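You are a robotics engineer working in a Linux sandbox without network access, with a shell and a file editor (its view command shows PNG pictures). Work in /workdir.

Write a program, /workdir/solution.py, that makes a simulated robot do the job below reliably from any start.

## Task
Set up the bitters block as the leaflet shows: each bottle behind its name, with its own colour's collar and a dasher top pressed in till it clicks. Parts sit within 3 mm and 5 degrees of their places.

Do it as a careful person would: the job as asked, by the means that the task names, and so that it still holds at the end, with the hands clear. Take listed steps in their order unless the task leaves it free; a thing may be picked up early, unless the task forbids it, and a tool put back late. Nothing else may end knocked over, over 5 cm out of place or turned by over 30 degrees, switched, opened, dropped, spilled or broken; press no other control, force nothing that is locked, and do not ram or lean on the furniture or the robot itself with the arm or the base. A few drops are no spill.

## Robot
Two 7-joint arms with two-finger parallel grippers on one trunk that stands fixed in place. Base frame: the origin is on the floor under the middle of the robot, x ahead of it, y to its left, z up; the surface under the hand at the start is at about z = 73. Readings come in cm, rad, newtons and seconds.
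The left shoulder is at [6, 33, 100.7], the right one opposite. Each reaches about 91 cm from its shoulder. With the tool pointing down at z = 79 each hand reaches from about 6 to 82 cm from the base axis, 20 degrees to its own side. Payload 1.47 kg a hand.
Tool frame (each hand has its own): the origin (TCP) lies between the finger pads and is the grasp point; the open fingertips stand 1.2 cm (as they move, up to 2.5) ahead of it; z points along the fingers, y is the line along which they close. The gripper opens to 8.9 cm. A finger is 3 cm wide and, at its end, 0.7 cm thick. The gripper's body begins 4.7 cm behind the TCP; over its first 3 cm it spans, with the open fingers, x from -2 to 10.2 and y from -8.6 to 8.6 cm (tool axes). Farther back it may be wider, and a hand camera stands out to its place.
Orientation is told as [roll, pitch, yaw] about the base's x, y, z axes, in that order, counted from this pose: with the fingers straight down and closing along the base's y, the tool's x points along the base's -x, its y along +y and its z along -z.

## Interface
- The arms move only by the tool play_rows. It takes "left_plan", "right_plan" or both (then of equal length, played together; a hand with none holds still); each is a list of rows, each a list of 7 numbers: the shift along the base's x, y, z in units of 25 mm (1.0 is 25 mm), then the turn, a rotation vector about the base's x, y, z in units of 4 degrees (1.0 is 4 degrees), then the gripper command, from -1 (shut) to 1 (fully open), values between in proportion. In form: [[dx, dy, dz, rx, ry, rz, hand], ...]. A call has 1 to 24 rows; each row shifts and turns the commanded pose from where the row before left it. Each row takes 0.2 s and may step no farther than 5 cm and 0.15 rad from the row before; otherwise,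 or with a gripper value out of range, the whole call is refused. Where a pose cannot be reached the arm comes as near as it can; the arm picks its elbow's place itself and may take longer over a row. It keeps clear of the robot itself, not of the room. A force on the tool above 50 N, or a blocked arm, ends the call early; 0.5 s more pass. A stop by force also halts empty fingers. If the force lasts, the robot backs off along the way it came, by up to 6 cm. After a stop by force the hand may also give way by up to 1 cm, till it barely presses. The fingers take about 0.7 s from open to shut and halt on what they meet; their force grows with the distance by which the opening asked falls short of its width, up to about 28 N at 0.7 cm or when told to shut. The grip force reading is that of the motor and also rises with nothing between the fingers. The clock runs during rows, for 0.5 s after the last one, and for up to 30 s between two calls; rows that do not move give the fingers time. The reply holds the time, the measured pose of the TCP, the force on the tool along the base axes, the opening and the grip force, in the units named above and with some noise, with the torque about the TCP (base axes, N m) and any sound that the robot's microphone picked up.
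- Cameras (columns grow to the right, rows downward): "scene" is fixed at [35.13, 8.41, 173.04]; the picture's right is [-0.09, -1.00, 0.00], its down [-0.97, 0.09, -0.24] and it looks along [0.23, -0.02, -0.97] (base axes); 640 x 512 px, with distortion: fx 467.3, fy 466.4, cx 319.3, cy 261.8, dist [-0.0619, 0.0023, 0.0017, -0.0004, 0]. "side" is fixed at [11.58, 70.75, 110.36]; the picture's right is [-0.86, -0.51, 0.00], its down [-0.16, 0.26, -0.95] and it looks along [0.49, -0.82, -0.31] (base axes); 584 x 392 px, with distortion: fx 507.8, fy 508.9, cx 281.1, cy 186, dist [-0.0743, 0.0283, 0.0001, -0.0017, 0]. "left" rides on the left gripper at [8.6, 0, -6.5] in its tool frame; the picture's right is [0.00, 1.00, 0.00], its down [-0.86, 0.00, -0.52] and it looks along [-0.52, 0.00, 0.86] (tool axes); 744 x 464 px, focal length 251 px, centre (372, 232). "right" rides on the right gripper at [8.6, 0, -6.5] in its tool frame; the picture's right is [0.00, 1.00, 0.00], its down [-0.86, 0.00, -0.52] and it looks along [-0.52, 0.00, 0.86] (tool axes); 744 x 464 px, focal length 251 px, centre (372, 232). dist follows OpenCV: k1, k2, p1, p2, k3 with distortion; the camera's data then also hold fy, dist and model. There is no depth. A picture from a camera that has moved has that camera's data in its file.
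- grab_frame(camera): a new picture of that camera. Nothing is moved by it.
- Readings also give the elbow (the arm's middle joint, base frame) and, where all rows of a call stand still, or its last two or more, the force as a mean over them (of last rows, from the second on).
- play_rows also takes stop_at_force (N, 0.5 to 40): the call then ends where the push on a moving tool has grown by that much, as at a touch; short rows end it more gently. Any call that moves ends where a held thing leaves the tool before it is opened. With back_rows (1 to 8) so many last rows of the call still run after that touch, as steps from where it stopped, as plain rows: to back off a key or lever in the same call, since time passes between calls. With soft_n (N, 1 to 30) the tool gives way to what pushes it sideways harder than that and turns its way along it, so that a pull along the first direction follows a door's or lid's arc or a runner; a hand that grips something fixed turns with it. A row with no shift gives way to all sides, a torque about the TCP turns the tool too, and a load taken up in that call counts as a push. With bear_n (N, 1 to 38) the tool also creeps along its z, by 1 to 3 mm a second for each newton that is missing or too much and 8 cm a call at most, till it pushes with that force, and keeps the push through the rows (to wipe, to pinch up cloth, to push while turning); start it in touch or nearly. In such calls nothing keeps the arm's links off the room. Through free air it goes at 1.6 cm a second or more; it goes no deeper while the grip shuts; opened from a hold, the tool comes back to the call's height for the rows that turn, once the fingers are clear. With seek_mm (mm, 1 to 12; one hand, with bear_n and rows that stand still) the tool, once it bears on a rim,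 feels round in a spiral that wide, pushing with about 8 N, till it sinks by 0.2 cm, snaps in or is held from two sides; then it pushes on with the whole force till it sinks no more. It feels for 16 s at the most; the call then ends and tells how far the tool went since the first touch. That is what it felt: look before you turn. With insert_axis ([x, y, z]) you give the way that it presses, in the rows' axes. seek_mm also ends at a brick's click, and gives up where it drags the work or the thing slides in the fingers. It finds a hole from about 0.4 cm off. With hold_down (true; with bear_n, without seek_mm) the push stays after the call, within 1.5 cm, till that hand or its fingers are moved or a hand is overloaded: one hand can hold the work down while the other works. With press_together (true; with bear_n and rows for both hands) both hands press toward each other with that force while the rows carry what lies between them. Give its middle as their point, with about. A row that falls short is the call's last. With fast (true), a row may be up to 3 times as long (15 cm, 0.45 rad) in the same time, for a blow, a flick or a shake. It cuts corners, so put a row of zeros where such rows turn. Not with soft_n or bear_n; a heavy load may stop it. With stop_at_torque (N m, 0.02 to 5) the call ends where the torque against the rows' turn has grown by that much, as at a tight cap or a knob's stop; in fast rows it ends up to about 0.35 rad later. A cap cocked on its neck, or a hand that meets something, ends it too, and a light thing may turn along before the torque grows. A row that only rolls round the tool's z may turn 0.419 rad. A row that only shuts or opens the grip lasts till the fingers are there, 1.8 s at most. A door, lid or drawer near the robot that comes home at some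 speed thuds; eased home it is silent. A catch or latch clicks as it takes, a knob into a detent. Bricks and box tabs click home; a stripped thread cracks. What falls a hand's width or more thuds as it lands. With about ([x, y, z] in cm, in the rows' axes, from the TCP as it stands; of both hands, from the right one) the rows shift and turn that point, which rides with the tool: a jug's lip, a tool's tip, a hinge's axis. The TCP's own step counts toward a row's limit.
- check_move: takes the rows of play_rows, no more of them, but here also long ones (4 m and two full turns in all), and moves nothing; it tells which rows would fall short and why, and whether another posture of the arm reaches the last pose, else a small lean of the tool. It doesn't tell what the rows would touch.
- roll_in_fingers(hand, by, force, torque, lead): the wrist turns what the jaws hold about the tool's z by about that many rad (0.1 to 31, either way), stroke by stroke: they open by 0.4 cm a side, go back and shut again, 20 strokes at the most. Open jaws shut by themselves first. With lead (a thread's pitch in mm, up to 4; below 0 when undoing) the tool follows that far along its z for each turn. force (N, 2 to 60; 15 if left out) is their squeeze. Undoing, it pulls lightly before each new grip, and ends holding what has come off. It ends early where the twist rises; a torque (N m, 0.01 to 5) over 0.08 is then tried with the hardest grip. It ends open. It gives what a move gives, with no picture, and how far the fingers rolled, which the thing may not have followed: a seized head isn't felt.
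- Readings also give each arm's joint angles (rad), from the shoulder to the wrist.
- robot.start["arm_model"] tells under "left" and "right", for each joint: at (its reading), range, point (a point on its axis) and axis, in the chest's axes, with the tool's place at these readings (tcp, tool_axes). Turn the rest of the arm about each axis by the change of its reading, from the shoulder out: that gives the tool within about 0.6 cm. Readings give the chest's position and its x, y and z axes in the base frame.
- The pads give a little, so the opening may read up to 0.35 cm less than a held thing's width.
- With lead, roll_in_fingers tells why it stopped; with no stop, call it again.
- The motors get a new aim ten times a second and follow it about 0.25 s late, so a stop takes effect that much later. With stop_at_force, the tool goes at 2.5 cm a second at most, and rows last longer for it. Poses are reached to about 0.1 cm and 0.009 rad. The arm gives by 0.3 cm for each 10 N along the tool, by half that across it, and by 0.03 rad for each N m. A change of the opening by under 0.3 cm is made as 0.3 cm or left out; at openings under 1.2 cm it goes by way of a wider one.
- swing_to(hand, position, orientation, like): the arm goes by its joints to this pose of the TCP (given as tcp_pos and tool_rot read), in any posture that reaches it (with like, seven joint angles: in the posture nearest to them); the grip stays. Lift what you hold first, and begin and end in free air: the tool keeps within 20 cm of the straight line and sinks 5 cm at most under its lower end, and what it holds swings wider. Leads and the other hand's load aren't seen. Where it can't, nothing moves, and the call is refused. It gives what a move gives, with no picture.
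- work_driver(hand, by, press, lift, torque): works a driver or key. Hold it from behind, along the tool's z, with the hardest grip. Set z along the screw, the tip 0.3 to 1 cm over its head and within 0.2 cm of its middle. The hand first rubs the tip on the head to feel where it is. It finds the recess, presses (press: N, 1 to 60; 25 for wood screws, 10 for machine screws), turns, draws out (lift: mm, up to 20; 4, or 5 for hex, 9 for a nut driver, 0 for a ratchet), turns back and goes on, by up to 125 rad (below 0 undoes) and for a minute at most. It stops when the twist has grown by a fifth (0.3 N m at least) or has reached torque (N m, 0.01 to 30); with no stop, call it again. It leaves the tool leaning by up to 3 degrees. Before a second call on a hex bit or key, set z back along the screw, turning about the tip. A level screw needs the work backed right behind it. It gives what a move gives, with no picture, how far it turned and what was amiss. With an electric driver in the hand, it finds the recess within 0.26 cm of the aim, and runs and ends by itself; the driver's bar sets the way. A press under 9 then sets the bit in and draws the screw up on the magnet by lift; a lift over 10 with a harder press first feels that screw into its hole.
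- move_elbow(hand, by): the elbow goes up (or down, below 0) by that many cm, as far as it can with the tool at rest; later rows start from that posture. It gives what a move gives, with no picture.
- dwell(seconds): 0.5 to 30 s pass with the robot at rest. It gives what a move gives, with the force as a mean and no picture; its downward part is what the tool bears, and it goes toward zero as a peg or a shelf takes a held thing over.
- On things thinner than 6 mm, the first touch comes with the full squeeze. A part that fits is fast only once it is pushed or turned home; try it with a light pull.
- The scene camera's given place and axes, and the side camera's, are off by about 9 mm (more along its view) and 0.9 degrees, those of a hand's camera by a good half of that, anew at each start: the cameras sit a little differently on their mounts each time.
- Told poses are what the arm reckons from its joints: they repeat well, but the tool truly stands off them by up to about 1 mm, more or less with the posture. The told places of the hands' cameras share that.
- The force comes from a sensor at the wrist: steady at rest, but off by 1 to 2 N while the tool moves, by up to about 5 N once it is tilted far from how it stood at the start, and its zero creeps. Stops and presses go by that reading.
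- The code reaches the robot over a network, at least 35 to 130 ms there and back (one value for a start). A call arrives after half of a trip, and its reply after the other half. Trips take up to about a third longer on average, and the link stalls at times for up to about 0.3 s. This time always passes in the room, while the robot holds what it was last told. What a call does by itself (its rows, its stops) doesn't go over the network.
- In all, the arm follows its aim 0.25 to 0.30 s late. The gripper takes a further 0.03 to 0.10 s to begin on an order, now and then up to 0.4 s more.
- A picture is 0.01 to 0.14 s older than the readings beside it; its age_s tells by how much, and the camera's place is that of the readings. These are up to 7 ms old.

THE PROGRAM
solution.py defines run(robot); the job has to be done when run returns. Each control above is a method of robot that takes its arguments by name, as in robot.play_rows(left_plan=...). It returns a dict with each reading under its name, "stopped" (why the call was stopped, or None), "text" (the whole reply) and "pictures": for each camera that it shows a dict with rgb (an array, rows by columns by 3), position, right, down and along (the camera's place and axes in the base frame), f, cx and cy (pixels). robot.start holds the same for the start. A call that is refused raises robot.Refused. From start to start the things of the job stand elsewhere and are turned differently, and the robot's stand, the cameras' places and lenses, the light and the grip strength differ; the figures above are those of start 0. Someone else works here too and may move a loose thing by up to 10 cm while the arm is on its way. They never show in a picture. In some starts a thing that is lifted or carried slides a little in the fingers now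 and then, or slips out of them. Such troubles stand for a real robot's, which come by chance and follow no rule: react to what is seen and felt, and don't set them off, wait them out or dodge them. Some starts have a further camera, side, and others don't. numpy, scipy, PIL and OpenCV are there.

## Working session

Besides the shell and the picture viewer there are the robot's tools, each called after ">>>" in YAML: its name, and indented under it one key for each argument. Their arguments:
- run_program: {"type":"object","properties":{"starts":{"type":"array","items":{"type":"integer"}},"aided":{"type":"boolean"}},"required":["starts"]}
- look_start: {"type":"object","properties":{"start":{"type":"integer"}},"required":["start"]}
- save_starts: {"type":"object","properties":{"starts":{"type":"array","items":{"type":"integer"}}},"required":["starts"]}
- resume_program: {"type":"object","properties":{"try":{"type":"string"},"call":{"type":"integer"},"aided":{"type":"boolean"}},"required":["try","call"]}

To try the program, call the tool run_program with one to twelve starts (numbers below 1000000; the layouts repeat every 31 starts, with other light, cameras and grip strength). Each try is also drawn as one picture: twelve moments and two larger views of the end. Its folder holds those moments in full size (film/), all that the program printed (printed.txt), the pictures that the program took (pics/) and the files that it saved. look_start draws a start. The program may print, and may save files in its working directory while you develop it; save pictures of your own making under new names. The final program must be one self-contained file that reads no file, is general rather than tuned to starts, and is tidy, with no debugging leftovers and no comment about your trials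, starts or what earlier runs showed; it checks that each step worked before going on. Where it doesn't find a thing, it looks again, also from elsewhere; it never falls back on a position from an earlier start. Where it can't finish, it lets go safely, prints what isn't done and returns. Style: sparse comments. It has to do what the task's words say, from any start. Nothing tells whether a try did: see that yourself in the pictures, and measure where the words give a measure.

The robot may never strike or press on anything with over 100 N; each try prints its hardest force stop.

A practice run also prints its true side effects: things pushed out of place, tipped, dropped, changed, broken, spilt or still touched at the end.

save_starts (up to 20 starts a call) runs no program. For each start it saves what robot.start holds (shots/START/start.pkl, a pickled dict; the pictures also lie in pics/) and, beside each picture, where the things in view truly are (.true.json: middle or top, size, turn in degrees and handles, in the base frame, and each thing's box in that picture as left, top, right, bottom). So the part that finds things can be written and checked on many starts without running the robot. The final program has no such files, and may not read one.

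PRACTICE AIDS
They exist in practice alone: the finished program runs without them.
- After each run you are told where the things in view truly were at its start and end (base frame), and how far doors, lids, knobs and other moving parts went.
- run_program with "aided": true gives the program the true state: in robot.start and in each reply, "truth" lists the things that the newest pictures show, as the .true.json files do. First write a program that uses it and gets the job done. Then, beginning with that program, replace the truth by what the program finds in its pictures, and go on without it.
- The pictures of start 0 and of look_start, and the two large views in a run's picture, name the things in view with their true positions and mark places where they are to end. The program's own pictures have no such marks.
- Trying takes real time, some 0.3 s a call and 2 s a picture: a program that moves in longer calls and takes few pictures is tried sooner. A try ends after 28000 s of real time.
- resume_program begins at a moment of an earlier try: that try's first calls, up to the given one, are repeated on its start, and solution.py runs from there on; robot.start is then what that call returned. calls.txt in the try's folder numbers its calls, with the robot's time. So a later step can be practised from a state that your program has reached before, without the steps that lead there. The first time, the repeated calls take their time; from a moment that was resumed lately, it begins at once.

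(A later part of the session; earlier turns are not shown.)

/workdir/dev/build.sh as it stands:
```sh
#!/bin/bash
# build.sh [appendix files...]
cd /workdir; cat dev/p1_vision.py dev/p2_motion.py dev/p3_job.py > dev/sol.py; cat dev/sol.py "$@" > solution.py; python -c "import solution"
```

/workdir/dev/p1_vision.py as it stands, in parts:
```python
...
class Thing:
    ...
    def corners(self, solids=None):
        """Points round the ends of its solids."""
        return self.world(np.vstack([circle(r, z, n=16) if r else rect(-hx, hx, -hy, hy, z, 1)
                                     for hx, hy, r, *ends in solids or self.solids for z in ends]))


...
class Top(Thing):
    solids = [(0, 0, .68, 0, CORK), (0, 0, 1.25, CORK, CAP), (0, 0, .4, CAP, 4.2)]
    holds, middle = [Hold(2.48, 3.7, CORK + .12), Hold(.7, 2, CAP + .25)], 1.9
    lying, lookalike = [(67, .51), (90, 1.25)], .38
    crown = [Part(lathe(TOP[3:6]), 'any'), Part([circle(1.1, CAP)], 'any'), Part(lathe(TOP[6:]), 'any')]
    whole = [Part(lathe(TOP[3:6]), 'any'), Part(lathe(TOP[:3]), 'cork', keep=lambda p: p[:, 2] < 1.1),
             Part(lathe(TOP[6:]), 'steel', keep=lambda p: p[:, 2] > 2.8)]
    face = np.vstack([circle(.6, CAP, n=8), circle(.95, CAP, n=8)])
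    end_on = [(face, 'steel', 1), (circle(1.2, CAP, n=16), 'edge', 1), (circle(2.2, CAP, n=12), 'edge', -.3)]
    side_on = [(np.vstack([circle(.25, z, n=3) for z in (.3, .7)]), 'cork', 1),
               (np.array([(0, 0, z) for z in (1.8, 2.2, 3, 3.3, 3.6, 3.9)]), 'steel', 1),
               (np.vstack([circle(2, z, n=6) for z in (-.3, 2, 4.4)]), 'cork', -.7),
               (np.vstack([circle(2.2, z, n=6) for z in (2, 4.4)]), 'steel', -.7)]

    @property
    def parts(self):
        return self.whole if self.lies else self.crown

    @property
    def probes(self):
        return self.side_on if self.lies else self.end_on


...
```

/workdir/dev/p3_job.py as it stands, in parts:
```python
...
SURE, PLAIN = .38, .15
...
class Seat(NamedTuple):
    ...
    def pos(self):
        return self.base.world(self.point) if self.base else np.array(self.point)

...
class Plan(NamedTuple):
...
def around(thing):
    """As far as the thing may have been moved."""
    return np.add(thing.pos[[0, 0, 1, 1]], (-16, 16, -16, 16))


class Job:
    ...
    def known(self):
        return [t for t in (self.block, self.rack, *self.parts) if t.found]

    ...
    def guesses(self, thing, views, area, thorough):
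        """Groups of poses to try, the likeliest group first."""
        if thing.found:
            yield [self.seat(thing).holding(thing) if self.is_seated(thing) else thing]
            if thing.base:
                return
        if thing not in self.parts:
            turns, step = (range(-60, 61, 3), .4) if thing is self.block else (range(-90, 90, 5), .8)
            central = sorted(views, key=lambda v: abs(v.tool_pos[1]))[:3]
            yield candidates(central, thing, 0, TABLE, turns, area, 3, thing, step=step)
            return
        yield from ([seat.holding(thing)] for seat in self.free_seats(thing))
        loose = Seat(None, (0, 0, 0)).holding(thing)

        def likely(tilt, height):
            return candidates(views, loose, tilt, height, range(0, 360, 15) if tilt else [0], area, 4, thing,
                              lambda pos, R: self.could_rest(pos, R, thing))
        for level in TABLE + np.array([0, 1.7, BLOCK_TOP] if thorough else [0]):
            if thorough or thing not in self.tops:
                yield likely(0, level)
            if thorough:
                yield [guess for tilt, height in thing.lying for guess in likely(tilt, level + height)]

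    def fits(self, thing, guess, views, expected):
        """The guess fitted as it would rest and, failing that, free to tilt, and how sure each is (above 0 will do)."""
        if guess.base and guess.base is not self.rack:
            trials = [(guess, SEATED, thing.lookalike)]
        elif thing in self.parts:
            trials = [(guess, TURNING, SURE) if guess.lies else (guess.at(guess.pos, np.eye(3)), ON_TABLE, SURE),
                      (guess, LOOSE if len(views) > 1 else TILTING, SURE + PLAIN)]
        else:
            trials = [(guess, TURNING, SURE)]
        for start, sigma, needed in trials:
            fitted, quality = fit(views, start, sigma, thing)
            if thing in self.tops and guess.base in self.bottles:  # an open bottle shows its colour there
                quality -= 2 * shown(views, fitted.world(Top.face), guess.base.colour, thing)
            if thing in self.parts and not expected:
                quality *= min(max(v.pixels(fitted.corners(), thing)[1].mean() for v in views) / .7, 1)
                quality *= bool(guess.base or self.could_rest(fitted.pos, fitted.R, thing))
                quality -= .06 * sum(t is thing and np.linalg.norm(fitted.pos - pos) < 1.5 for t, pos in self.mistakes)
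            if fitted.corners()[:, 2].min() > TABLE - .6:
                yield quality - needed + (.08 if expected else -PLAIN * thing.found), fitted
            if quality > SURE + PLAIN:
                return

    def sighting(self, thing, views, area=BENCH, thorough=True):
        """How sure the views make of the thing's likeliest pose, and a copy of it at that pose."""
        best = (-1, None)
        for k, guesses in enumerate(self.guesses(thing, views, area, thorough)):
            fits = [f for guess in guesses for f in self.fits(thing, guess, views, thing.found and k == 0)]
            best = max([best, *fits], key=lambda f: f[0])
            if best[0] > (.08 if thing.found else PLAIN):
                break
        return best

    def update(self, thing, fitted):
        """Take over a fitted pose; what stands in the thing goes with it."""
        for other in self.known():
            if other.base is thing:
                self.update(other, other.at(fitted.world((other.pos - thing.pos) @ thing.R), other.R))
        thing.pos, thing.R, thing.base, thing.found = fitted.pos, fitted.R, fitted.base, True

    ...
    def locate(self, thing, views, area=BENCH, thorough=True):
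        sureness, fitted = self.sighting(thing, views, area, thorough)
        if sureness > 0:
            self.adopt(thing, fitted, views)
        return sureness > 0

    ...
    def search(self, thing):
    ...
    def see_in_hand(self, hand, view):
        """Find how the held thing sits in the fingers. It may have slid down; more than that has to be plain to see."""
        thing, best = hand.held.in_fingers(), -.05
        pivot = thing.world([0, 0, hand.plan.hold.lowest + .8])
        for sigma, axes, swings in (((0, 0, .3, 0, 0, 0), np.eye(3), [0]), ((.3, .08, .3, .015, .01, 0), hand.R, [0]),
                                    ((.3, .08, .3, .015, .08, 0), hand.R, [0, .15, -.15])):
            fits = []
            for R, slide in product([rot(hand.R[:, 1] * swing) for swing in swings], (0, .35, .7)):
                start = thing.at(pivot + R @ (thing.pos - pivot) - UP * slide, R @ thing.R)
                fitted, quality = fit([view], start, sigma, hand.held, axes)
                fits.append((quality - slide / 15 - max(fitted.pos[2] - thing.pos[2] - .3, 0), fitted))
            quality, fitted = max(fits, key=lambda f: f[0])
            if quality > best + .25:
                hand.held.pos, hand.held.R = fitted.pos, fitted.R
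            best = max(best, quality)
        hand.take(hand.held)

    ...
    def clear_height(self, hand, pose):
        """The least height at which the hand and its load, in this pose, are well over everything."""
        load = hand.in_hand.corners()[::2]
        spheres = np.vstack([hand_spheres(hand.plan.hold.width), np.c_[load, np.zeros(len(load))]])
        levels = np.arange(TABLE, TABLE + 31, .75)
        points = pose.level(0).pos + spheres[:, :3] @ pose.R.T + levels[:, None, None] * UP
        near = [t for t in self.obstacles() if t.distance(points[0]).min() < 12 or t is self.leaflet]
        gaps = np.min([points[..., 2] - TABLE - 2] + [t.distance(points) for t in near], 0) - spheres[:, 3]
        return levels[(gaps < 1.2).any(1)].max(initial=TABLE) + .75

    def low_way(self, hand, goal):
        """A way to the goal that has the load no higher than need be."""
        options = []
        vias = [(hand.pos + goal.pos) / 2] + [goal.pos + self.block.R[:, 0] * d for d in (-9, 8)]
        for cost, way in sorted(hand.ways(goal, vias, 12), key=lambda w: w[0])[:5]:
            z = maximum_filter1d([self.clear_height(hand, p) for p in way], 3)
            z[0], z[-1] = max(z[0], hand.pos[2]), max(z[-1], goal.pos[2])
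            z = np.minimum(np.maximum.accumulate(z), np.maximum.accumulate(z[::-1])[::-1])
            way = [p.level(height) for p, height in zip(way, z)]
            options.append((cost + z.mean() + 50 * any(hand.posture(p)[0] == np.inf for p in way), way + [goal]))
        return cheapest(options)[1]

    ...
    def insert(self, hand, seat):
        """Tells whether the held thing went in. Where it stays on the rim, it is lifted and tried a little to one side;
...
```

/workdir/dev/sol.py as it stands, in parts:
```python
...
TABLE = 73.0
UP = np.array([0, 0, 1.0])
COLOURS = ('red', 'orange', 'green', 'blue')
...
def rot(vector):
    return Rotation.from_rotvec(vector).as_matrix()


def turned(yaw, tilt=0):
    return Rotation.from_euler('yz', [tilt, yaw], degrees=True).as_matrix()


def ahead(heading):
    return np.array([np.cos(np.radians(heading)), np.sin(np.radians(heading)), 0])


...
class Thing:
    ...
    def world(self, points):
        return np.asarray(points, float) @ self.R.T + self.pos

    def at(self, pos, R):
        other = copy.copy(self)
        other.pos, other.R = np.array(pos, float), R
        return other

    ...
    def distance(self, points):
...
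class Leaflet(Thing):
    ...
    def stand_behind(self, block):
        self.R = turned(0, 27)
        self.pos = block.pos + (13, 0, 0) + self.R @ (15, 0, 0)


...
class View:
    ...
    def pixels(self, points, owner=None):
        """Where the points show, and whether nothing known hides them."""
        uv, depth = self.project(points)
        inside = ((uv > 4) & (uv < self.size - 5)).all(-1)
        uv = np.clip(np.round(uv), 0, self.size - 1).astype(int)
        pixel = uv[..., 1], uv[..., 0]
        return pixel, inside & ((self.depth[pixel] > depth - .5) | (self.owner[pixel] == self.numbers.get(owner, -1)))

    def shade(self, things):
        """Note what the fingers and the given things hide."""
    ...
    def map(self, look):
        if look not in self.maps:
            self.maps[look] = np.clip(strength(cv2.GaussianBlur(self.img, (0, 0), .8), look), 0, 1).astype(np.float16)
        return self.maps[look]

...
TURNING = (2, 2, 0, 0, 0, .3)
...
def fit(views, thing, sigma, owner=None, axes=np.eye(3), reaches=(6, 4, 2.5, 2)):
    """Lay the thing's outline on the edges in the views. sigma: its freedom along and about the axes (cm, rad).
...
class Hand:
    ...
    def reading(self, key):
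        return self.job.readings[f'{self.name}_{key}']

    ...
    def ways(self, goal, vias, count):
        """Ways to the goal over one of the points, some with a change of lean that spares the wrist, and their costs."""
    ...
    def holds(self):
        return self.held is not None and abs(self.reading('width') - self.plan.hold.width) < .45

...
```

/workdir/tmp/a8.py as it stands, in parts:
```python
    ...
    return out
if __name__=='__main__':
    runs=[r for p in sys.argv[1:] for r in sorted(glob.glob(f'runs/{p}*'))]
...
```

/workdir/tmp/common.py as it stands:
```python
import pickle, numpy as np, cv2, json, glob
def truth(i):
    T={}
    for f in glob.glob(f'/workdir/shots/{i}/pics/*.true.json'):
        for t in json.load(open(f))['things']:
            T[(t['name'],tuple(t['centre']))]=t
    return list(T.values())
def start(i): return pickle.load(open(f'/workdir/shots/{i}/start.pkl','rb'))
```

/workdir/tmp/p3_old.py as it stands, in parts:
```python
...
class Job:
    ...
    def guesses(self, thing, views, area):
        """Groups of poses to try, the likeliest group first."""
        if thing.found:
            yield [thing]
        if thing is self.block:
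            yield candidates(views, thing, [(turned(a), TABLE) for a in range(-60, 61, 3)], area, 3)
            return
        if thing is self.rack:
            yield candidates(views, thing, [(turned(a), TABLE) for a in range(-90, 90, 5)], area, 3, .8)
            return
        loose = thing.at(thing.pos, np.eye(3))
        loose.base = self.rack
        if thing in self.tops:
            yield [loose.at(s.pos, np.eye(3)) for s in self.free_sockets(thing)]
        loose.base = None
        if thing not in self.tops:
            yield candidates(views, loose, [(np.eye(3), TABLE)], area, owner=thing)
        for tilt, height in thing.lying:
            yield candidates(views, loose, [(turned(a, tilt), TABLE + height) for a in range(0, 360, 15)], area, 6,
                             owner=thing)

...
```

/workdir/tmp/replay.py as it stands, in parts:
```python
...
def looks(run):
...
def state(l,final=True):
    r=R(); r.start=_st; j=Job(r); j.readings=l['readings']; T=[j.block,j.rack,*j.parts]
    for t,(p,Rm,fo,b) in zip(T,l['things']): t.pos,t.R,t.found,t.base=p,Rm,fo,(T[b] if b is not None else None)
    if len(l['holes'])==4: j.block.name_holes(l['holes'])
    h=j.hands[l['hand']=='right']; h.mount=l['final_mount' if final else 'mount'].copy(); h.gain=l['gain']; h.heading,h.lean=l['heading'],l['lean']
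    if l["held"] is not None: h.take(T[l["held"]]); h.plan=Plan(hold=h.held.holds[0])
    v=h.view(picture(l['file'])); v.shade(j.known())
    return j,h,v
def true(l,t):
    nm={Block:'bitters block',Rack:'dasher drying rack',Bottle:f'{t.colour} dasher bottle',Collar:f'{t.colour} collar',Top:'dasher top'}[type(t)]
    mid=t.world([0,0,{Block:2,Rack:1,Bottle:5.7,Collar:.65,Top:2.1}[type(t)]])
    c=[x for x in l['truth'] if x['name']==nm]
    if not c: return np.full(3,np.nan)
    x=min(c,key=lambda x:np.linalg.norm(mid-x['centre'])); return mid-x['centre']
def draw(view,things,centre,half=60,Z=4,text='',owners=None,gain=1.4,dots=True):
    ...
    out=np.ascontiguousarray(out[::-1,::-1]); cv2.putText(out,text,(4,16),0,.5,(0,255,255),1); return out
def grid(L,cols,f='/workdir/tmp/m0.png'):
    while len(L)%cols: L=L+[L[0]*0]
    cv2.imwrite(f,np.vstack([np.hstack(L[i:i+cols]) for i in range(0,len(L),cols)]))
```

```bash
cd /workdir; cat > tmp/b1.py <<'E'
"""Loose tops: sighting from scratch on the search views, against the truth."""
import sys,os,re; sys.path.insert(0,'/workdir/tmp')
from replay import *
from multiprocessing import Pool
def episodes(run):
    log=open(f'/workdir/runs/{run}/log.txt').read().split('\n'); out=[]; cur=None
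    for s in log:
        m=re.search(r'SEARCH (\w+) top',s)
        if m: cur=[m[1],[]]; out.append(cur)
        elif 'PLAN' in s or 'SEARCH' in s or 'TROUBLE' in s: cur=None
        m=re.search(r'look k=(\d+)',s)
        if m and cur: cur[1].append(int(m[1]))
    return [e for e in out if len(e[1])>1]
def one(run):
    L=looks(run); out=[]
    for colour,ks in episodes(run):
        views=[]
        for n,k in enumerate(ks[:4]):
            j,h,v=state(L[k]); j.leaflet.stand_behind(j.block); t=j.tops[COLOURS.index(colour)]; views.append(v)
            if n==0: continue
            if np.linalg.norm(true(L[k],j.rack))>1: break
            for w in views: w.shade(j.known())
            tr=[x for x in L[k]['truth'] if x['name']=='dasher top' and min([np.linalg.norm(o.world([0,0,2.1])-x['centre']) for o in j.tops if o.found]+[9])>1.5]
            if len(tr)!=1: break
            su,f=j.sighting(t,views[-3:])
            e=f.world([0,0,2.1])-tr[0]['centre'] if f else np.full(3,99.)
            out.append((run,ks[0],n,su,e,f and round(f.tilt),tr[0]['tilt'],f and round(f.pos[2],2),tr[0]['centre']))
    return out
if __name__=='__main__':
    runs=[os.path.basename(r) for p in sys.argv[1:] for r in sorted(glob.glob(f'/workdir/runs/{p}*'))]
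    with Pool(2) as p: R=[x for o in p.map(one,runs,1) for x in o]
    bad=0
    for r in R:
        ok=np.linalg.norm(r[4])<.8 and abs(r[5]-r[6])<12
        if not ok or r[6]>100: print(r[0],r[1],r[2],'su %.2f'%r[3],r[4],r[5],r[6],r[7],r[8],'' if ok else 'BAD')
    ok=np.array([np.linalg.norm(r[4])<.8 and abs(r[5]-r[6])<12 for r in R]); su=np.array([r[3] for r in R])
    print(len(R),'right & sure',(ok&(su>.15)).sum(),'right, unsure',(ok&(su<=.15)).sum(),'wrong & sure',(~ok&(su>.15)).sum(),'wrong >.06',(~ok&(su>.06)&(su<=.15)).sum(),'wrong unsure',(~ok&(su<=.06)).sum())
E
time python tmp/b1.py 020 021 2>&1 | cut -c1-150 | tail -80
```

```text
020_start34 82 1 su 0.16 [ 0.12 -0.02 -0.4 ] 0 23 73.6 [41.5, -3.6, 76.1] BAD
021_start42 84 1 su 0.08 [ 0.04 -0.07  0.25] 110 120 75.17 [53.0, -15.8, 74.2] 
021_start42 84 2 su 0.02 [ 0.19 -0.17  0.05] 90 120 74.25 [53.0, -15.8, 74.2] BAD
021_start42 84 3 su 0.05 [0.02 0.01 0.05] 90 120 74.25 [53.0, -15.8, 74.2] BAD
021_start43 48 1 su 0.18 [-0.04  0.11  0.13] 67 90 73.51 [39.4, 3.4, 74.2] BAD
021_start44 62 1 su 0.07 [-1.51 -1.16 -0.15] 90 79 75.95 [45.9, -7.5, 76.1] BAD
021_start44 62 2 su 0.06 [-0.16  0.21 -0.4 ] 0 79 73.6 [45.9, -7.5, 76.1] BAD
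021_start44 62 3 su 0.05 [-0.15  0.22 -0.4 ] 0 79 73.6 [45.9, -7.5, 76.1] BAD
021_start44 72 1 su 0.20 [ 17.22 -10.64   3.  ] 0 77 77.0 [45.8, -7.9, 76.1] BAD
021_start45 48 1 su -0.05 [-0.04  0.1   0.13] 67 120 73.51 [54.6, 2.6, 74.2] BAD
021_start45 48 2 su 0.00 [-0.4   0.32  0.13] 67 120 73.51 [54.6, 2.6, 74.2] BAD
021_start45 48 3 su 0.05 [0.07 0.02 0.13] 67 120 73.51 [54.6, 2.6, 74.2] BAD
021_start45 58 1 su 0.02 [-0.09  0.14  0.05] 90 120 74.25 [54.6, 2.6, 74.2] BAD
021_start45 58 2 su -0.01 [-0.05  0.08  0.05] 90 120 74.25 [54.6, 2.6, 74.2] BAD
021_start45 58 3 su 0.06 [0.01 0.03 0.05] 90 120 74.25 [54.6, 2.6, 74.2] BAD
021_start45 72 1 su -0.01 [10.16 -9.96  4.05] 90 120 78.25 [54.6, 2.6, 74.2] BAD
021_start45 72 2 su 0.18 [0.11 0.12 0.05] 90 120 74.25 [54.6, 2.6, 74.2] BAD
021_start45 72 3 su 0.14 [0.03 0.17 0.05] 90 120 74.25 [54.6, 2.6, 74.2] BAD
021_start45 81 1 su 0.05 [58.36 16.46 73.3 ] 0 90 77.0 [9.3, -19.9, 5.8] BAD
021_start45 81 2 su 0.05 [58.36 16.46 73.3 ] 0 90 77.0 [9.3, -19.9, 5.8] BAD
021_start45 81 3 su 0.05 [58.37 16.47 73.3 ] 0 90 77.0 [9.3, -19.9, 5.8] BAD
021_start45 201 1 su 0.02 [57.83 16.06 73.3 ] 0 90 77.0 [9.3, -19.9, 5.8] BAD
021_start45 201 2 su 0.02 [57.83 16.06 73.3 ] 0 90 77.0 [9.3, -19.9, 5.8] BAD
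021_start45 201 3 su 0.01 [56.92 14.65 73.3 ] 0 90 77.0 [9.3, -19.9, 5.8] BAD
69 right & sure 44 right, unsure 2 wrong & sure 4 wrong >.06 4 wrong unsure 15
real	1m22.582s
user	1m58.137s
sys	0m2.190s
```

```bash
cd /workdir; python - <<'E'
import re
def sub(f,a,b):
    s=open(f).read(); assert s.count(a)==1,(a,s.count(a)); open(f,'w').write(s.replace(a,b))
sub('dev/p1_vision.py',"[(67, .51), (90, 1.25)], .38","[(67, .51), (90, 1.25), (120, 2.28)], .38")
sub('dev/p3_job.py',"            if thorough or thing not in self.tops:\n                yield likely(0, level)","            if thing not in self.tops:\n                yield likely(0, level)")
sub('dev/p3_job.py',"""        load = hand.in_hand.corners()[::2]
""","""        load = np.vstack([hand.in_hand.corners()[::2], hand.in_hand.pos])
""")
sub('dev/p3_job.py',"""        for cost, way in sorted(hand.ways(goal, vias, 12), key=lambda w: w[0])[:5]:""","""        count = max(int(np.linalg.norm(goal.pos - hand.pos) / 4) + 5, 12)
        for cost, way in sorted(hand.ways(goal, vias, count), key=lambda w: w[0])[:5]:""")
E
bash dev/build.sh; time python tmp/b1.py 020 021 2>&1 | cut -c1-150 | tail -80
```

```text
020_start33 64 1 su -0.11 [-14.76   0.76  -3.4 ] 0 0 73.6 [63.0, -7.0, 79.1] BAD
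020_start34 82 1 su 0.16 [ 0.12 -0.02 -0.4 ] 0 23 73.6 [41.5, -3.6, 76.1] BAD
020_start36 102 1 su 0.23 [ -9.79 -45.43  -0.17] 120 71 75.28 [70.1, 2.2, 74.4] BAD
021_start42 84 1 su 0.21 [ 0.01 -0.02  0.03] 120 120 75.28 [53.0, -15.8, 74.2] 
021_start42 84 2 su 0.22 [ 0.   -0.02  0.03] 120 120 75.28 [53.0, -15.8, 74.2] 
021_start42 84 3 su 0.23 [0.04 0.05 0.03] 120 120 75.28 [53.0, -15.8, 74.2] 
021_start42 103 1 su -0.07 [10.4  15.53  3.15] 90 0 78.25 [48.5, -23.1, 75.1] BAD
021_start43 48 1 su 0.18 [-0.04  0.11  0.13] 67 90 73.51 [39.4, 3.4, 74.2] BAD
021_start43 87 1 su -0.04 [7.62 6.07 3.13] 120 0 79.28 [52.8, 1.8, 75.1] BAD
021_start43 97 1 su -0.07 [15.81  2.12  3.13] 120 0 79.28 [45.1, 6.7, 75.1] BAD
021_start44 62 1 su 0.07 [-1.51 -1.16 -0.15] 90 79 75.95 [45.9, -7.5, 76.1] BAD
021_start44 62 2 su 0.06 [-0.16  0.21 -0.4 ] 0 79 73.6 [45.9, -7.5, 76.1] BAD
021_start44 62 3 su 0.05 [-0.15  0.22 -0.4 ] 0 79 73.6 [45.9, -7.5, 76.1] BAD
021_start44 72 1 su 0.08 [-1.22 -0.3  -0.15] 90 77 75.95 [45.8, -7.9, 76.1] BAD
021_start45 48 1 su 0.26 [0.09 0.02 0.03] 120 120 75.28 [54.6, 2.6, 74.2] 
021_start45 48 2 su 0.25 [0.08 0.04 0.03] 120 120 75.28 [54.6, 2.6, 74.2] 
021_start45 48 3 su 0.25 [0.04 0.04 0.03] 120 120 75.28 [54.6, 2.6, 74.2] 
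021_start45 58 1 su 0.20 [0.06 0.02 0.03] 120 120 75.28 [54.6, 2.6, 74.2] 
021_start45 58 2 su 0.25 [0.06 0.03 0.03] 120 120 75.28 [54.6, 2.6, 74.2] 
021_start45 58 3 su 0.24 [0.05 0.03 0.03] 120 120 75.28 [54.6, 2.6, 74.2] 
021_start45 72 1 su 0.39 [0.02 0.19 0.03] 120 120 75.28 [54.6, 2.6, 74.2] 
021_start45 72 2 su 0.34 [-0.01  0.18  0.03] 120 120 75.28 [54.6, 2.6, 74.2] 
021_start45 72 3 su 0.34 [-0.01  0.18  0.03] 120 120 75.28 [54.6, 2.6, 74.2] 
021_start45 81 1 su -0.10 [57.5   8.45 68.53] 67 90 73.51 [9.3, -19.9, 5.8] BAD
021_start45 81 2 su -0.10 [57.5   8.45 68.53] 67 90 73.51 [9.3, -19.9, 5.8] BAD
021_start45 81 3 su -0.10 [57.5   8.45 68.53] 67 90 73.51 [9.3, -19.9, 5.8] BAD
021_start45 201 1 su 0.01 [58.02  8.27 68.45] 90 90 74.25 [9.3, -19.9, 5.8] BAD
021_start45 201 2 su 0.01 [58.02  8.27 68.45] 90 90 74.25 [9.3, -19.9, 5.8] BAD
021_start45 201 3 su 0.01 [58.02  8.27 68.45] 90 90 74.25 [9.3, -19.9, 5.8] BAD
69 right & sure 51 right, unsure 1 wrong & sure 3 wrong >.06 3 wrong unsure 11
real	0m57.783s
user	1m32.582s
sys	0m1.879s
```

```bash
cd /workdir; cat > tmp/b2.py <<'E'
import sys,os,re; sys.path.insert(0,'/workdir/tmp')
from replay import *
out=[]
for run,k0,colour in (('020_start36',102,None),('021_start43',48,None),('020_start34',82,None)):
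    L=looks(run); views=[]
    for k in (k0,k0+1):
        j,h,v=state(L[k]); j.leaflet.stand_behind(j.block); views.append(v)
    t=[t for t in j.tops if not t.found][0]
    for w in views: w.shade(j.known())
    su,f=j.sighting(t,views); print(run,su,f.pos,f.tilt,[x['name'] for x in L[k]['truth'] if np.linalg.norm(np.array(x['centre'])-f.pos)<12])
    for v in views: out.append(draw(v,[f],f.world([0,0,2]),40,4,run,[t]))
grid(out,3)
E
python tmp/b2.py
```

```text
020_start36 0.23131504281484183 [ 61.32 -41.72  75.28] 119.99999999999999 ['tree arm']
021_start43 0.17950204088777022 [41.11  2.69 73.51] 66.99999999999999 ['dasher top', 'dasher top', 'dasher top', 'dasher drying rack']
020_start34 0.16307712401193664 [41.62 -3.62 73.6 ] 0.0 ['dasher top', 'dasher drying rack']
```

View /workdir/tmp/m0.png

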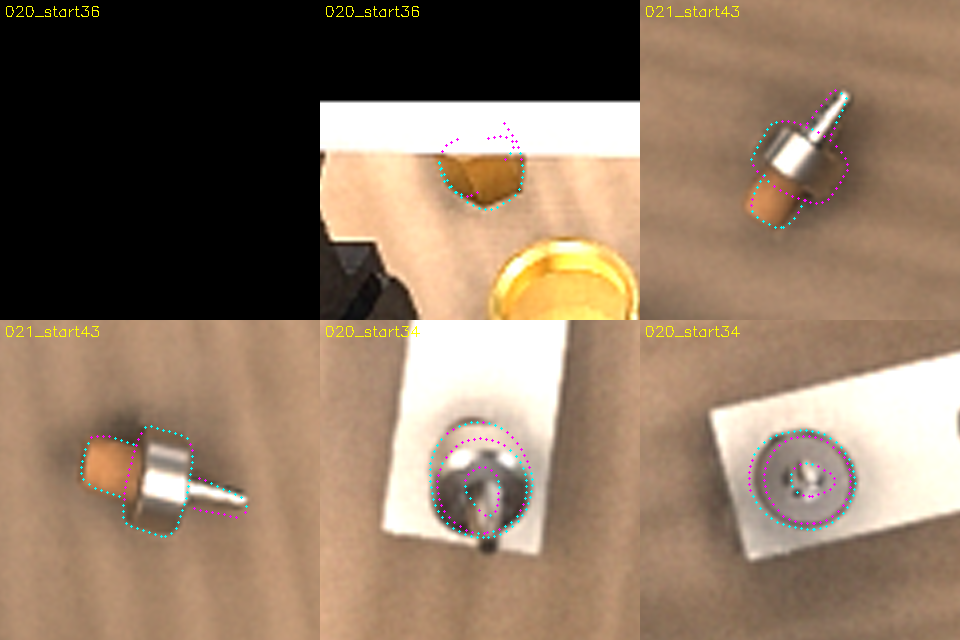

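```bash
cd /workdir; cat > tmp/b3.py <<'E'
import sys,os,re; sys.path.insert(0,'/workdir/tmp')
from replay import *
from multiprocessing import Pool
def laid(t,tilt,height):
    R=turned(t.azimuth,tilt); m=t.world([0,0,t.middle])
    return t.at(np.r_[(m-R[:,2]*t.middle)[:2],TABLE+height],R)
def one(run):
    out=[]
    for l in looks(run)[10:]:
        if l['held'] is not None: continue
        j,h,v=state(l)
        for t in j.tops:
            if t.found and t.lies and np.linalg.norm((t.pos-h.pos)[:2])<5.5:
                tr=min((x for x in l['truth'] if x['name']=='dasher top'),key=lambda x:np.linalg.norm(t.world([0,0,2.1])-x['centre']))
                if np.linalg.norm(t.world([0,0,2.1])-tr['centre'])>2 or tr['centre'][2]>74.6: continue
                q=[fit([v],laid(t,*p),TURNING,t)[1] for p in t.lying]
                out.append((run,l['k'],round(h.pos[2]),round(h.lean),round(t.tilt),tr['tilt'],np.array(q)))
    return out
if __name__=='__main__':
    runs=[os.path.basename(r) for p in sys.argv[1:] for r in sorted(glob.glob(f'/workdir/runs/{p}*'))]
    with Pool(2) as p: R=[x for o in p.map(one,runs,1) for x in o]
    m=[]
    for r in R:
        k=np.argmin(np.abs(np.array([67,90,120])-r[5])); d=r[6][k]-np.delete(r[6],k).max(); m.append(d)
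        if d<.04 or abs(r[4]-r[5])>12: print(*r,'%.2f'%d)
    print(len(m),np.percentile(m,[0,2,5,10,25,50,75]))
E
time python tmp/b3.py 015 016 017 020 021 | cut -c1-150
```

```text
015_start0 67 94 22 67 65 [0.6  0.52 0.6 ] 0.01
015_start0 69 94 22 67 65 [0.69 0.58 0.71] -0.03
015_start0 75 79 -15 67 65 [0.46 0.45 0.25] 0.01
015_start18 52 93 22 67 68 [0.59 0.51 0.63] -0.04
015_start18 61 90 20 67 66 [0.56 0.56 0.46] -0.00
015_start18 68 93 22 67 65 [0.58 0.46 0.54] 0.04
015_start18 85 94 22 90 65 [0.42 0.47 0.4 ] -0.05
015_start18 97 94 -25 122 65 [0.44 0.29 0.33] 0.11
015_start18 107 94 20 122 65 [0.51 0.56 0.4 ] -0.06
015_start18 108 81 20 122 65 [0.56 0.23 0.18] 0.33
015_start18 114 94 -25 122 65 [0.37 0.28 0.3 ] 0.06
016_start0 66 94 -5 67 65 [0.49 0.47 0.37] 0.02
016_start18 24 93 22 67 69 [0.53 0.59 0.52] -0.05
020_start36 106 94 10 67 71 [0.46 0.43 0.41] 0.03
021_start40 64 94 15 67 64 [0.64 0.53 0.61] 0.03
021_start40 67 93 15 67 66 [0.61 0.5  0.59] 0.02
021_start40 84 80 -30 86 90 [0.61 0.54 0.36] -0.08
021_start40 94 80 -15 90 90 [0.58 0.59 0.32] 0.01
021_start40 97 94 -20 67 65 [0.3  0.33 0.26] -0.02
021_start40 103 94 -5 90 90 [0.5  0.62 0.68] -0.06
021_start41 50 80 -30 90 90 [0.54 0.57 0.35] 0.03
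021_start41 63 94 -30 90 90 [0.29 0.47 0.48] -0.01
021_start41 96 80 -25 67 66 [0.64 0.61 0.32] 0.02
021_start42 94 93 33 67 90 [0.33 0.57 0.51] 0.06
021_start42 95 94 15 67 90 [0.48 0.35 0.38] -0.13
021_start42 96 80 15 67 90 [0.3  0.27 0.31] -0.04
021_start43 50 91 -15 67 90 [0.44 0.7  0.48] 0.22
021_start43 86 80 -25 90 90 [0.57 0.57 0.32] 0.00
021_start44 173 80 -30 90 90 [0.54 0.48 0.33] -0.06
021_start44 189 79 -25 90 90 [0.59 0.63 0.29] 0.03
021_start44 192 94 -30 90 120 [0.31 0.53 0.76] 0.23
021_start44 193 80 -30 90 120 [0.54 0.45 0.76] 0.22
021_start44 197 94 -20 67 65 [0.42 0.46 0.35] -0.04
021_start45 56 91 5 67 120 [0.45 0.34 0.33] -0.13
021_start45 57 80 5 67 120 [0.23 0.36 0.72] 0.36
021_start45 69 91 15 90 120 [0.54 0.74 0.74] 0.01
021_start45 70 80 15 90 120 [0.3  0.36 0.59] 0.23
021_start45 77 91 -5 90 120 [0.52 0.62 0.63] 0.01
021_start45 78 79 -5 90 120 [0.36 0.32 0.72] 0.36
021_start45 108 91 25 90 90 [0.46 0.57 0.59] -0.02
021_start45 111 90 48 67 66 [0.44 0.46 0.45] -0.02
021_start45 125 91 -25 67 120 [0.51 0.29 0.27] -0.24
021_start45 126 80 -25 67 120 [0.52 0.41 0.3 ] -0.21
021_start45 132 91 -25 90 120 [0.38 0.5  0.84] 0.34
021_start45 133 80 -25 90 120 [0.39 0.33 0.53] 0.14
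021_start45 147 91 5 90 90 [0.36 0.66 0.63] 0.03
021_start45 157 94 -20 67 66 [0.35 0.36 0.29] -0.01
021_start45 158 80 -20 67 66 [0.35 0.43 0.31] -0.08
021_start45 159 93 -25 80 66 [0.22 0.25 0.28] -0.06
021_start45 170 94 -30 90 120 [0.34 0.54 0.66] 0.12
021_start45 171 80 -30 90 120 [0.49 0.45 0.65] 0.16
180 [-0.24 -0.1  -0.06 -0.02  0.06  0.13  0.2 ]
real	1m1.513s
user	1m36.536s
sys	0m3.561s
```

```bash
cd /workdir; cat > tmp/b4.py <<'E'
import sys,os,re; sys.path.insert(0,'/workdir/tmp')
from replay import *
from multiprocessing import Pool
def one(run):
    out=[]
    for l in looks(run)[10:]:
        if l['held'] is None: continue
        j,h,v=state(l); t=h.held
        if abs(h.reading('width')-t.holds[0].width)>.45: h.plan=Plan(hold=t.holds[-1])
        nm={Bottle:f'{t.colour} dasher bottle',Collar:f'{t.colour} collar',Top:'dasher top'}[type(t)]
        c=[x for x in l['truth'] if x['name']==nm]
        if not c: continue
        tr=min(c,key=lambda x:np.linalg.norm(t.pos-x['centre']))
        e0,t0=true(l,t),t.tilt
        j.see_in_hand(h,v)
        out.append((run,l['k'],str(t),e0,true(l,t),round(t0),round(t.tilt),tr['tilt']))
    return out
if __name__=='__main__':
    runs=[os.path.basename(r) for p in sys.argv[1:] for r in sorted(glob.glob(f'/workdir/runs/{p}*'))]
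    with Pool(2) as p: R=[x for o in p.map(one,runs,1) for x in o]
    for r in R:
        td=min(abs(r[6]-r[7]),abs(180-r[6]-r[7]))
        if np.linalg.norm(r[4])>.5 or td>7: print(*r)
    print(len(R),np.percentile([np.linalg.norm(r[4]) for r in R],[50,90,98,100]))
E
python tmp/b4.py 016 017 020 021 | cut -c1-150 > tmp/o1.txt; sed -i 's/hand.R, \[0, .15, -.15\])/hand.R, [0, .15, -.15, .36, -.36])/' dev/p3_job.py; bash dev/build.sh;  python tmp/b4.py 016 017 020 021 | cut -c1-150 > tmp/o2.txt; cat tmp/o1.txt; diff tmp/o1.txt tmp/o2.txt
```

```text
016_start25 22 green bottle [-0.2   0.15 -0.47] [-0.2   0.15 -0.89] 1 1 0
017_start1 28 green bottle [-0.01  0.19 -0.3 ] [-0.01  0.19 -0.59] 0 0 0
017_start2 16 orange bottle [-1.38  0.3   1.15] [-1.38  0.3   0.29] 0 0 7
017_start2 17 orange bottle [-0.81 -0.13  0.99] [-0.81 -0.13  0.36] 0 0 1
020_start34 86 blue top [-0.39  0.06 -0.41] [-0.39  0.06 -0.56] 0 0 22
020_start36 16 red bottle [ 0.72  0.18 -0.22] [ 0.72  0.18 -0.18] 90 90 87
020_start36 20 red bottle [-0.02 -0.03  1.03] [-0.02 -0.03  1.24] 0 0 0
020_start36 84 blue collar [ 0.04  0.05 -0.14] [0.04 0.05 0.25] 0 0 49
020_start36 100 green top [-0.2  -0.03 -0.42] [-0.2  -0.03 -0.29] 0 0 20
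020_start39 70 orange top [ 0.03  0.1  -0.02] [0.03 0.1  0.1 ] 0 0 12
021_start40 99 blue top [ 0.03 -0.1   0.19] [-0.1   0.04 -0.14] 0 0 16
021_start41 55 red top [-0.01  0.03 -0.34] [-0.01  0.03 -0.59] 0 0 11
021_start41 87 green top [ 0.04 -0.01 -0.22] [ 0.04 -0.01 -0.6 ] 1 1 3
021_start42 93 green top [-0.06  0.05  0.15] [-0.06  0.05  0.24] 67 67 76
021_start42 97 green top [ 0.05 -0.41 -0.68] [ 0.05 -0.41 -1.11] 0 0 23
021_start42 111 blue top [-0.05 -0.08 -0.21] [-0.05 -0.08 -0.95] 0 0 5
021_start43 53 red top [ 0.07  0.4  -0.62] [ 0.07  0.4  -0.89] 0 0 9
021_start44 179 blue top [-0.12 -0.05  0.26] [-0.12 -0.05  0.58] 0 0 5
021_start44 194 orange top [-0.04 -0.02  0.13] [-0.04 -0.02  0.38] 0 0 30
021_start44 199 orange top [-0.06 -0.   -0.4 ] [-0.06 -0.   -0.6 ] 0 0 5
021_start45 79 red top [ 0.    0.01 -0.32] [ 0.    0.01 -1.29] 0 0 30
021_start45 134 orange top [0.04 0.05 0.07] [ 0.04  0.05 -0.18] 1 1 29
021_start45 135 orange top [-0.01 -0.03 -0.26] [-0.01 -0.03 -0.1 ] 0 0 34
021_start45 172 blue top [ 0.15  0.11 -0.13] [ 0.15  0.11 -0.4 ] 1 1 30
412 [0.14 0.28 0.75 1.44]
25c25
< 412 [0.14 0.28 0.75 1.44]
---
> 412 [0.13 0.28 0.75 1.44]
```

```bash
cd /workdir; cat > tmp/b5.py <<'E'
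import sys,os,re; sys.path.insert(0,'/workdir/tmp')
from replay import *
out=[]
for run,k in (('021_start45',79),('021_start45',134),('021_start45',172),('021_start42',97),('020_start36',100),('020_start34',86),('021_start44',194),('021_start40',99),('021_start40',55),('021_start43',53),('021_start41',55),('020_start39',70)):
    l=looks(run)[k]; j,h,v=state(l); t=h.held
    if t is None: continue
    pivot=t.world([0,0,2.0]); res=[]
    for sw in np.radians(np.arange(-40,41,10)):
        R=rot(h.R[:,1]*sw); best=(0,None)
        for slide in (-.3,0,.35):
            s=t.at(pivot+R@(t.pos-pivot)-UP*slide,R@t.R); s2=copy.copy(s)
            f,q=fit([v],s,(.3,.08,.3,.015,.03,0),t,h.R); best=max(best,(q,f),key=lambda x:x[0])
        res.append(best)
    tr=min([x for x in l['truth'] if x['name']=='dasher top'],key=lambda x:np.linalg.norm(t.pos-x['centre']))
    print(run,k,'slant %.0f'%h.slant,'true tilt',tr['tilt'],np.array([r[0] for r in res]))
    out.append(draw(v,[t],t.world([0,0,2]),50,3,f'{run} {k} {tr["tilt"]}',[t]))
grid(out,4)
E
python tmp/b5.py
```

```text
021_start45 79 slant 85 true tilt 30 [0.64 0.68 0.69 0.77 0.63 0.53 0.41 0.47 0.52]
021_start45 134 slant 65 true tilt 29 [0.61 0.69 0.61 0.68 0.53 0.51 0.62 0.53 0.49]
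021_start45 172 slant 60 true tilt 30 [0.49 0.59 0.46 0.69 0.53 0.52 0.57 0.5  0.57]
021_start42 97 slant 82 true tilt 23 [0.41 0.39 0.51 0.61 0.5  0.56 0.63 0.57 0.45]
020_start36 100 slant 20 true tilt 20 [0.56 0.66 0.54 0.72 0.63 0.6  0.45 0.41 0.34]
020_start34 86 slant 20 true tilt 22 [0.6  0.77 0.59 0.66 0.58 0.58 0.43 0.41 0.32]
021_start44 194 slant 60 true tilt 30 [0.55 0.7  0.61 0.7  0.6  0.57 0.55 0.51 0.44]
021_start40 99 slant 47 true tilt 16 [0.48 0.44 0.54 0.76 0.75 0.69 0.55 0.46 0.38]
021_start43 53 slant 52 true tilt 9 [0.57 0.53 0.62 0.52 0.64 0.66 0.54 0.49 0.51]
021_start41 55 slant 42 true tilt 11 [0.48 0.56 0.66 0.66 0.73 0.63 0.6  0.55 0.42]
020_start39 70 slant 42 true tilt 12 [0.54 0.42 0.51 0.73 0.81 0.71 0.53 0.44 0.39]
```

View /workdir/tmp/m0.png

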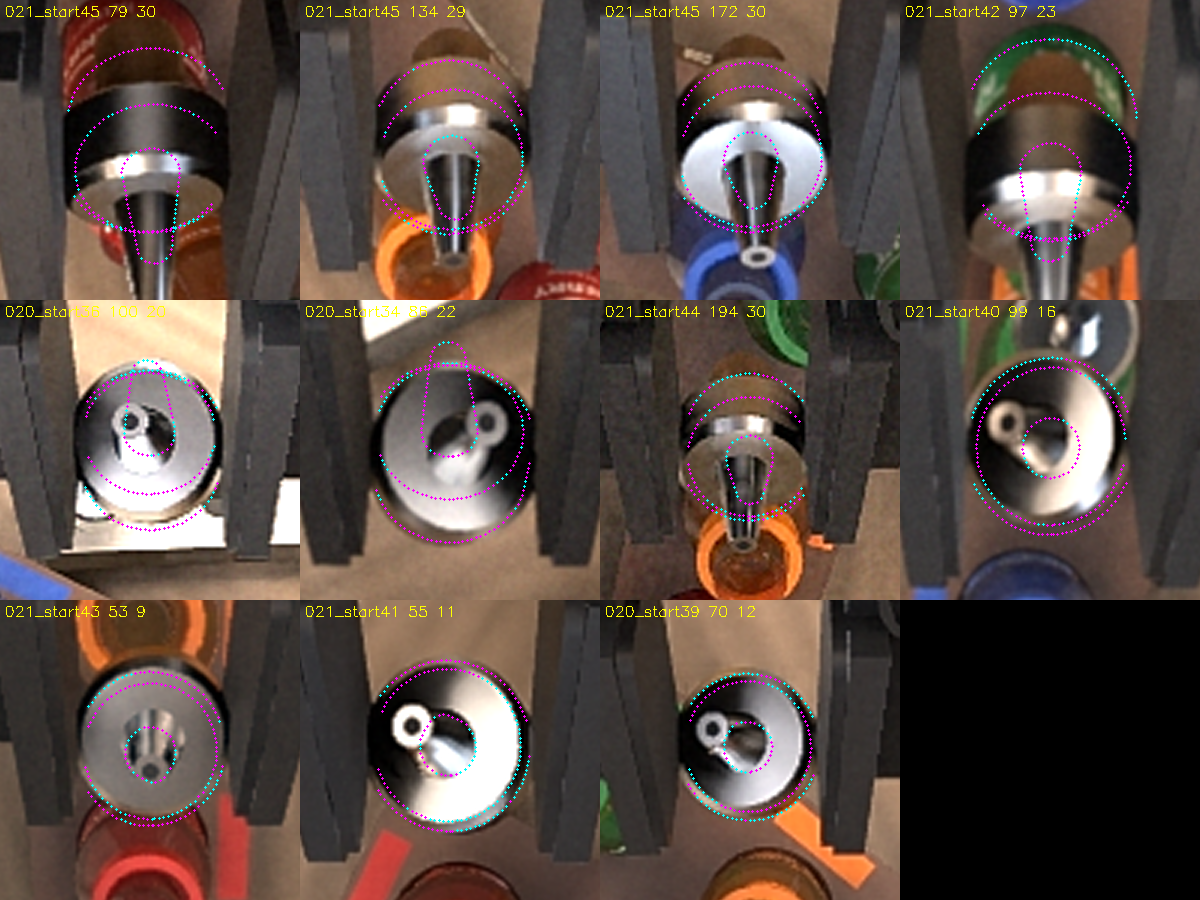

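```bash
cd /workdir; cat > tmp/b6.py <<'E'
"""Believed rack/block pose spoiled, as after an outside move: is it found again in the approach looks?"""
import sys,os,re; sys.path.insert(0,'/workdir/tmp')
from replay import *
from multiprocessing import Pool
def one(run):
    out=[]; rng=np.random.default_rng(1); L=looks(run)[10:]
    for l in L:
        j,h,v=state(l); j.leaflet.stand_behind(j.block)
        for base in (j.rack,j.block):
            if base is j.rack: near=l['held'] is None and any(t.base is base and np.linalg.norm((t.pos-h.pos)[:2])<4 for t in j.tops) and h.pos[2]>88
            else: near=l['held'] is not None and base.distance(h.held.pos*(1,1,0)+(0,0,75))<2 and rng.random()<.4
            if not near or not np.linalg.norm(true(l,base))<.6: continue
            for mode in ('none','along','any'):
                j,h,v=state(l); j.leaflet.stand_behind(j.block); b=j.rack if isinstance(base,Rack) else j.block
                d={'none':np.zeros(3),'along':b.R[:,1]*rng.choice((-1,1))*rng.uniform(2,10),'any':ahead(rng.uniform(0,360))*rng.uniform(2,10)}[mode]
                j.update(b,b.at(b.pos+d,turned(rng.uniform(-10,10)*(mode=='any'))@b.R)); v.shade(j.known())
                ok=j.locate(b,[v],around(b)); out.append((str(b),mode,ok,np.linalg.norm(true(l,b)),run,l['k']))
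    return out
if __name__=='__main__':
    runs=[os.path.basename(r) for p in sys.argv[1:] for r in sorted(glob.glob(f'/workdir/runs/{p}*'))]
    with Pool(2) as p: R=[x for o in p.map(one,runs,1) for x in o]
    for b in ('rack','block'):
        for m in ('none','along','any'):
            S=[r for r in R if r[:2]==(b,m)]
            print(b,m,len(S),'right',sum(r[2] and r[3]<.7 for r in S),'missed',sum(not r[2] for r in S),'wrong',sum(r[2] and not r[3]<.7 for r in S))
E
sed -i 's/hand.R, \[0, .15, -.15, .36, -.36\])/hand.R, [0, .15, -.15])/' dev/p3_job.py; bash dev/build.sh; time python tmp/b6.py 016 017
python - <<'E'
def sub(f,a,b):
    s=open(f).read(); assert s.count(a)==1,(a,s.count(a)); open(f,'w').write(s.replace(a,b))
f='dev/p3_job.py'
sub(f,"            if thing not in self.tops:\n                yield likely(0, level)","            if thorough or thing not in self.tops:\n                yield likely(0, level)")
sub(f,"""                quality *= min(max(v.pixels(fitted.corners(), thing)[1].mean() for v in views) / .7, 1)
""","""                quality *= min(np.mean(sorted(v.pixels(fitted.corners(), thing)[1].mean() for v in views)[-2:]) / .7, 1)
""")
sub(f,"""                yield quality - needed + (.08 if expected else -PLAIN * thing.found), fitted
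""","""                yield quality - needed + (.08 if expected else -PLAIN * (thing.found and thing in self.parts)), fitted
""")
sub(f,"""            if best[0] > (.08 if thing.found else PLAIN):
""","""            if best[0] > enough:
""")
sub(f,"""        best = (-1, None)
        for k, guesses""","""        best, enough = (-1, None), .08 if thing.found else PLAIN
        if thing not in self.parts:
            enough = .52  # moved lengthwise, it still shows most of its old outline
        for k, guesses""")
E
bash dev/build.sh; time python tmp/b6.py 016 017
```

```text
rack none 95 right 95 missed 0 wrong 0
rack along 95 right 0 missed 0 wrong 95
rack any 95 right 70 missed 2 wrong 23
block none 67 right 67 missed 0 wrong 0
block along 67 right 19 missed 31 wrong 17
block any 67 right 19 missed 48 wrong 0
rack none 95 right 95 missed 0 wrong 0
rack along 95 right 68 missed 0 wrong 27
rack any 95 right 82 missed 1 wrong 12
block none 67 right 67 missed 0 wrong 0
block along 67 right 27 missed 25 wrong 15
block any 67 right 30 missed 36 wrong 1
real	0m48.618s
user	1m30.541s
sys	0m1.993s

real	0m54.488s
user	1m43.976s
sys	0m1.810s
```

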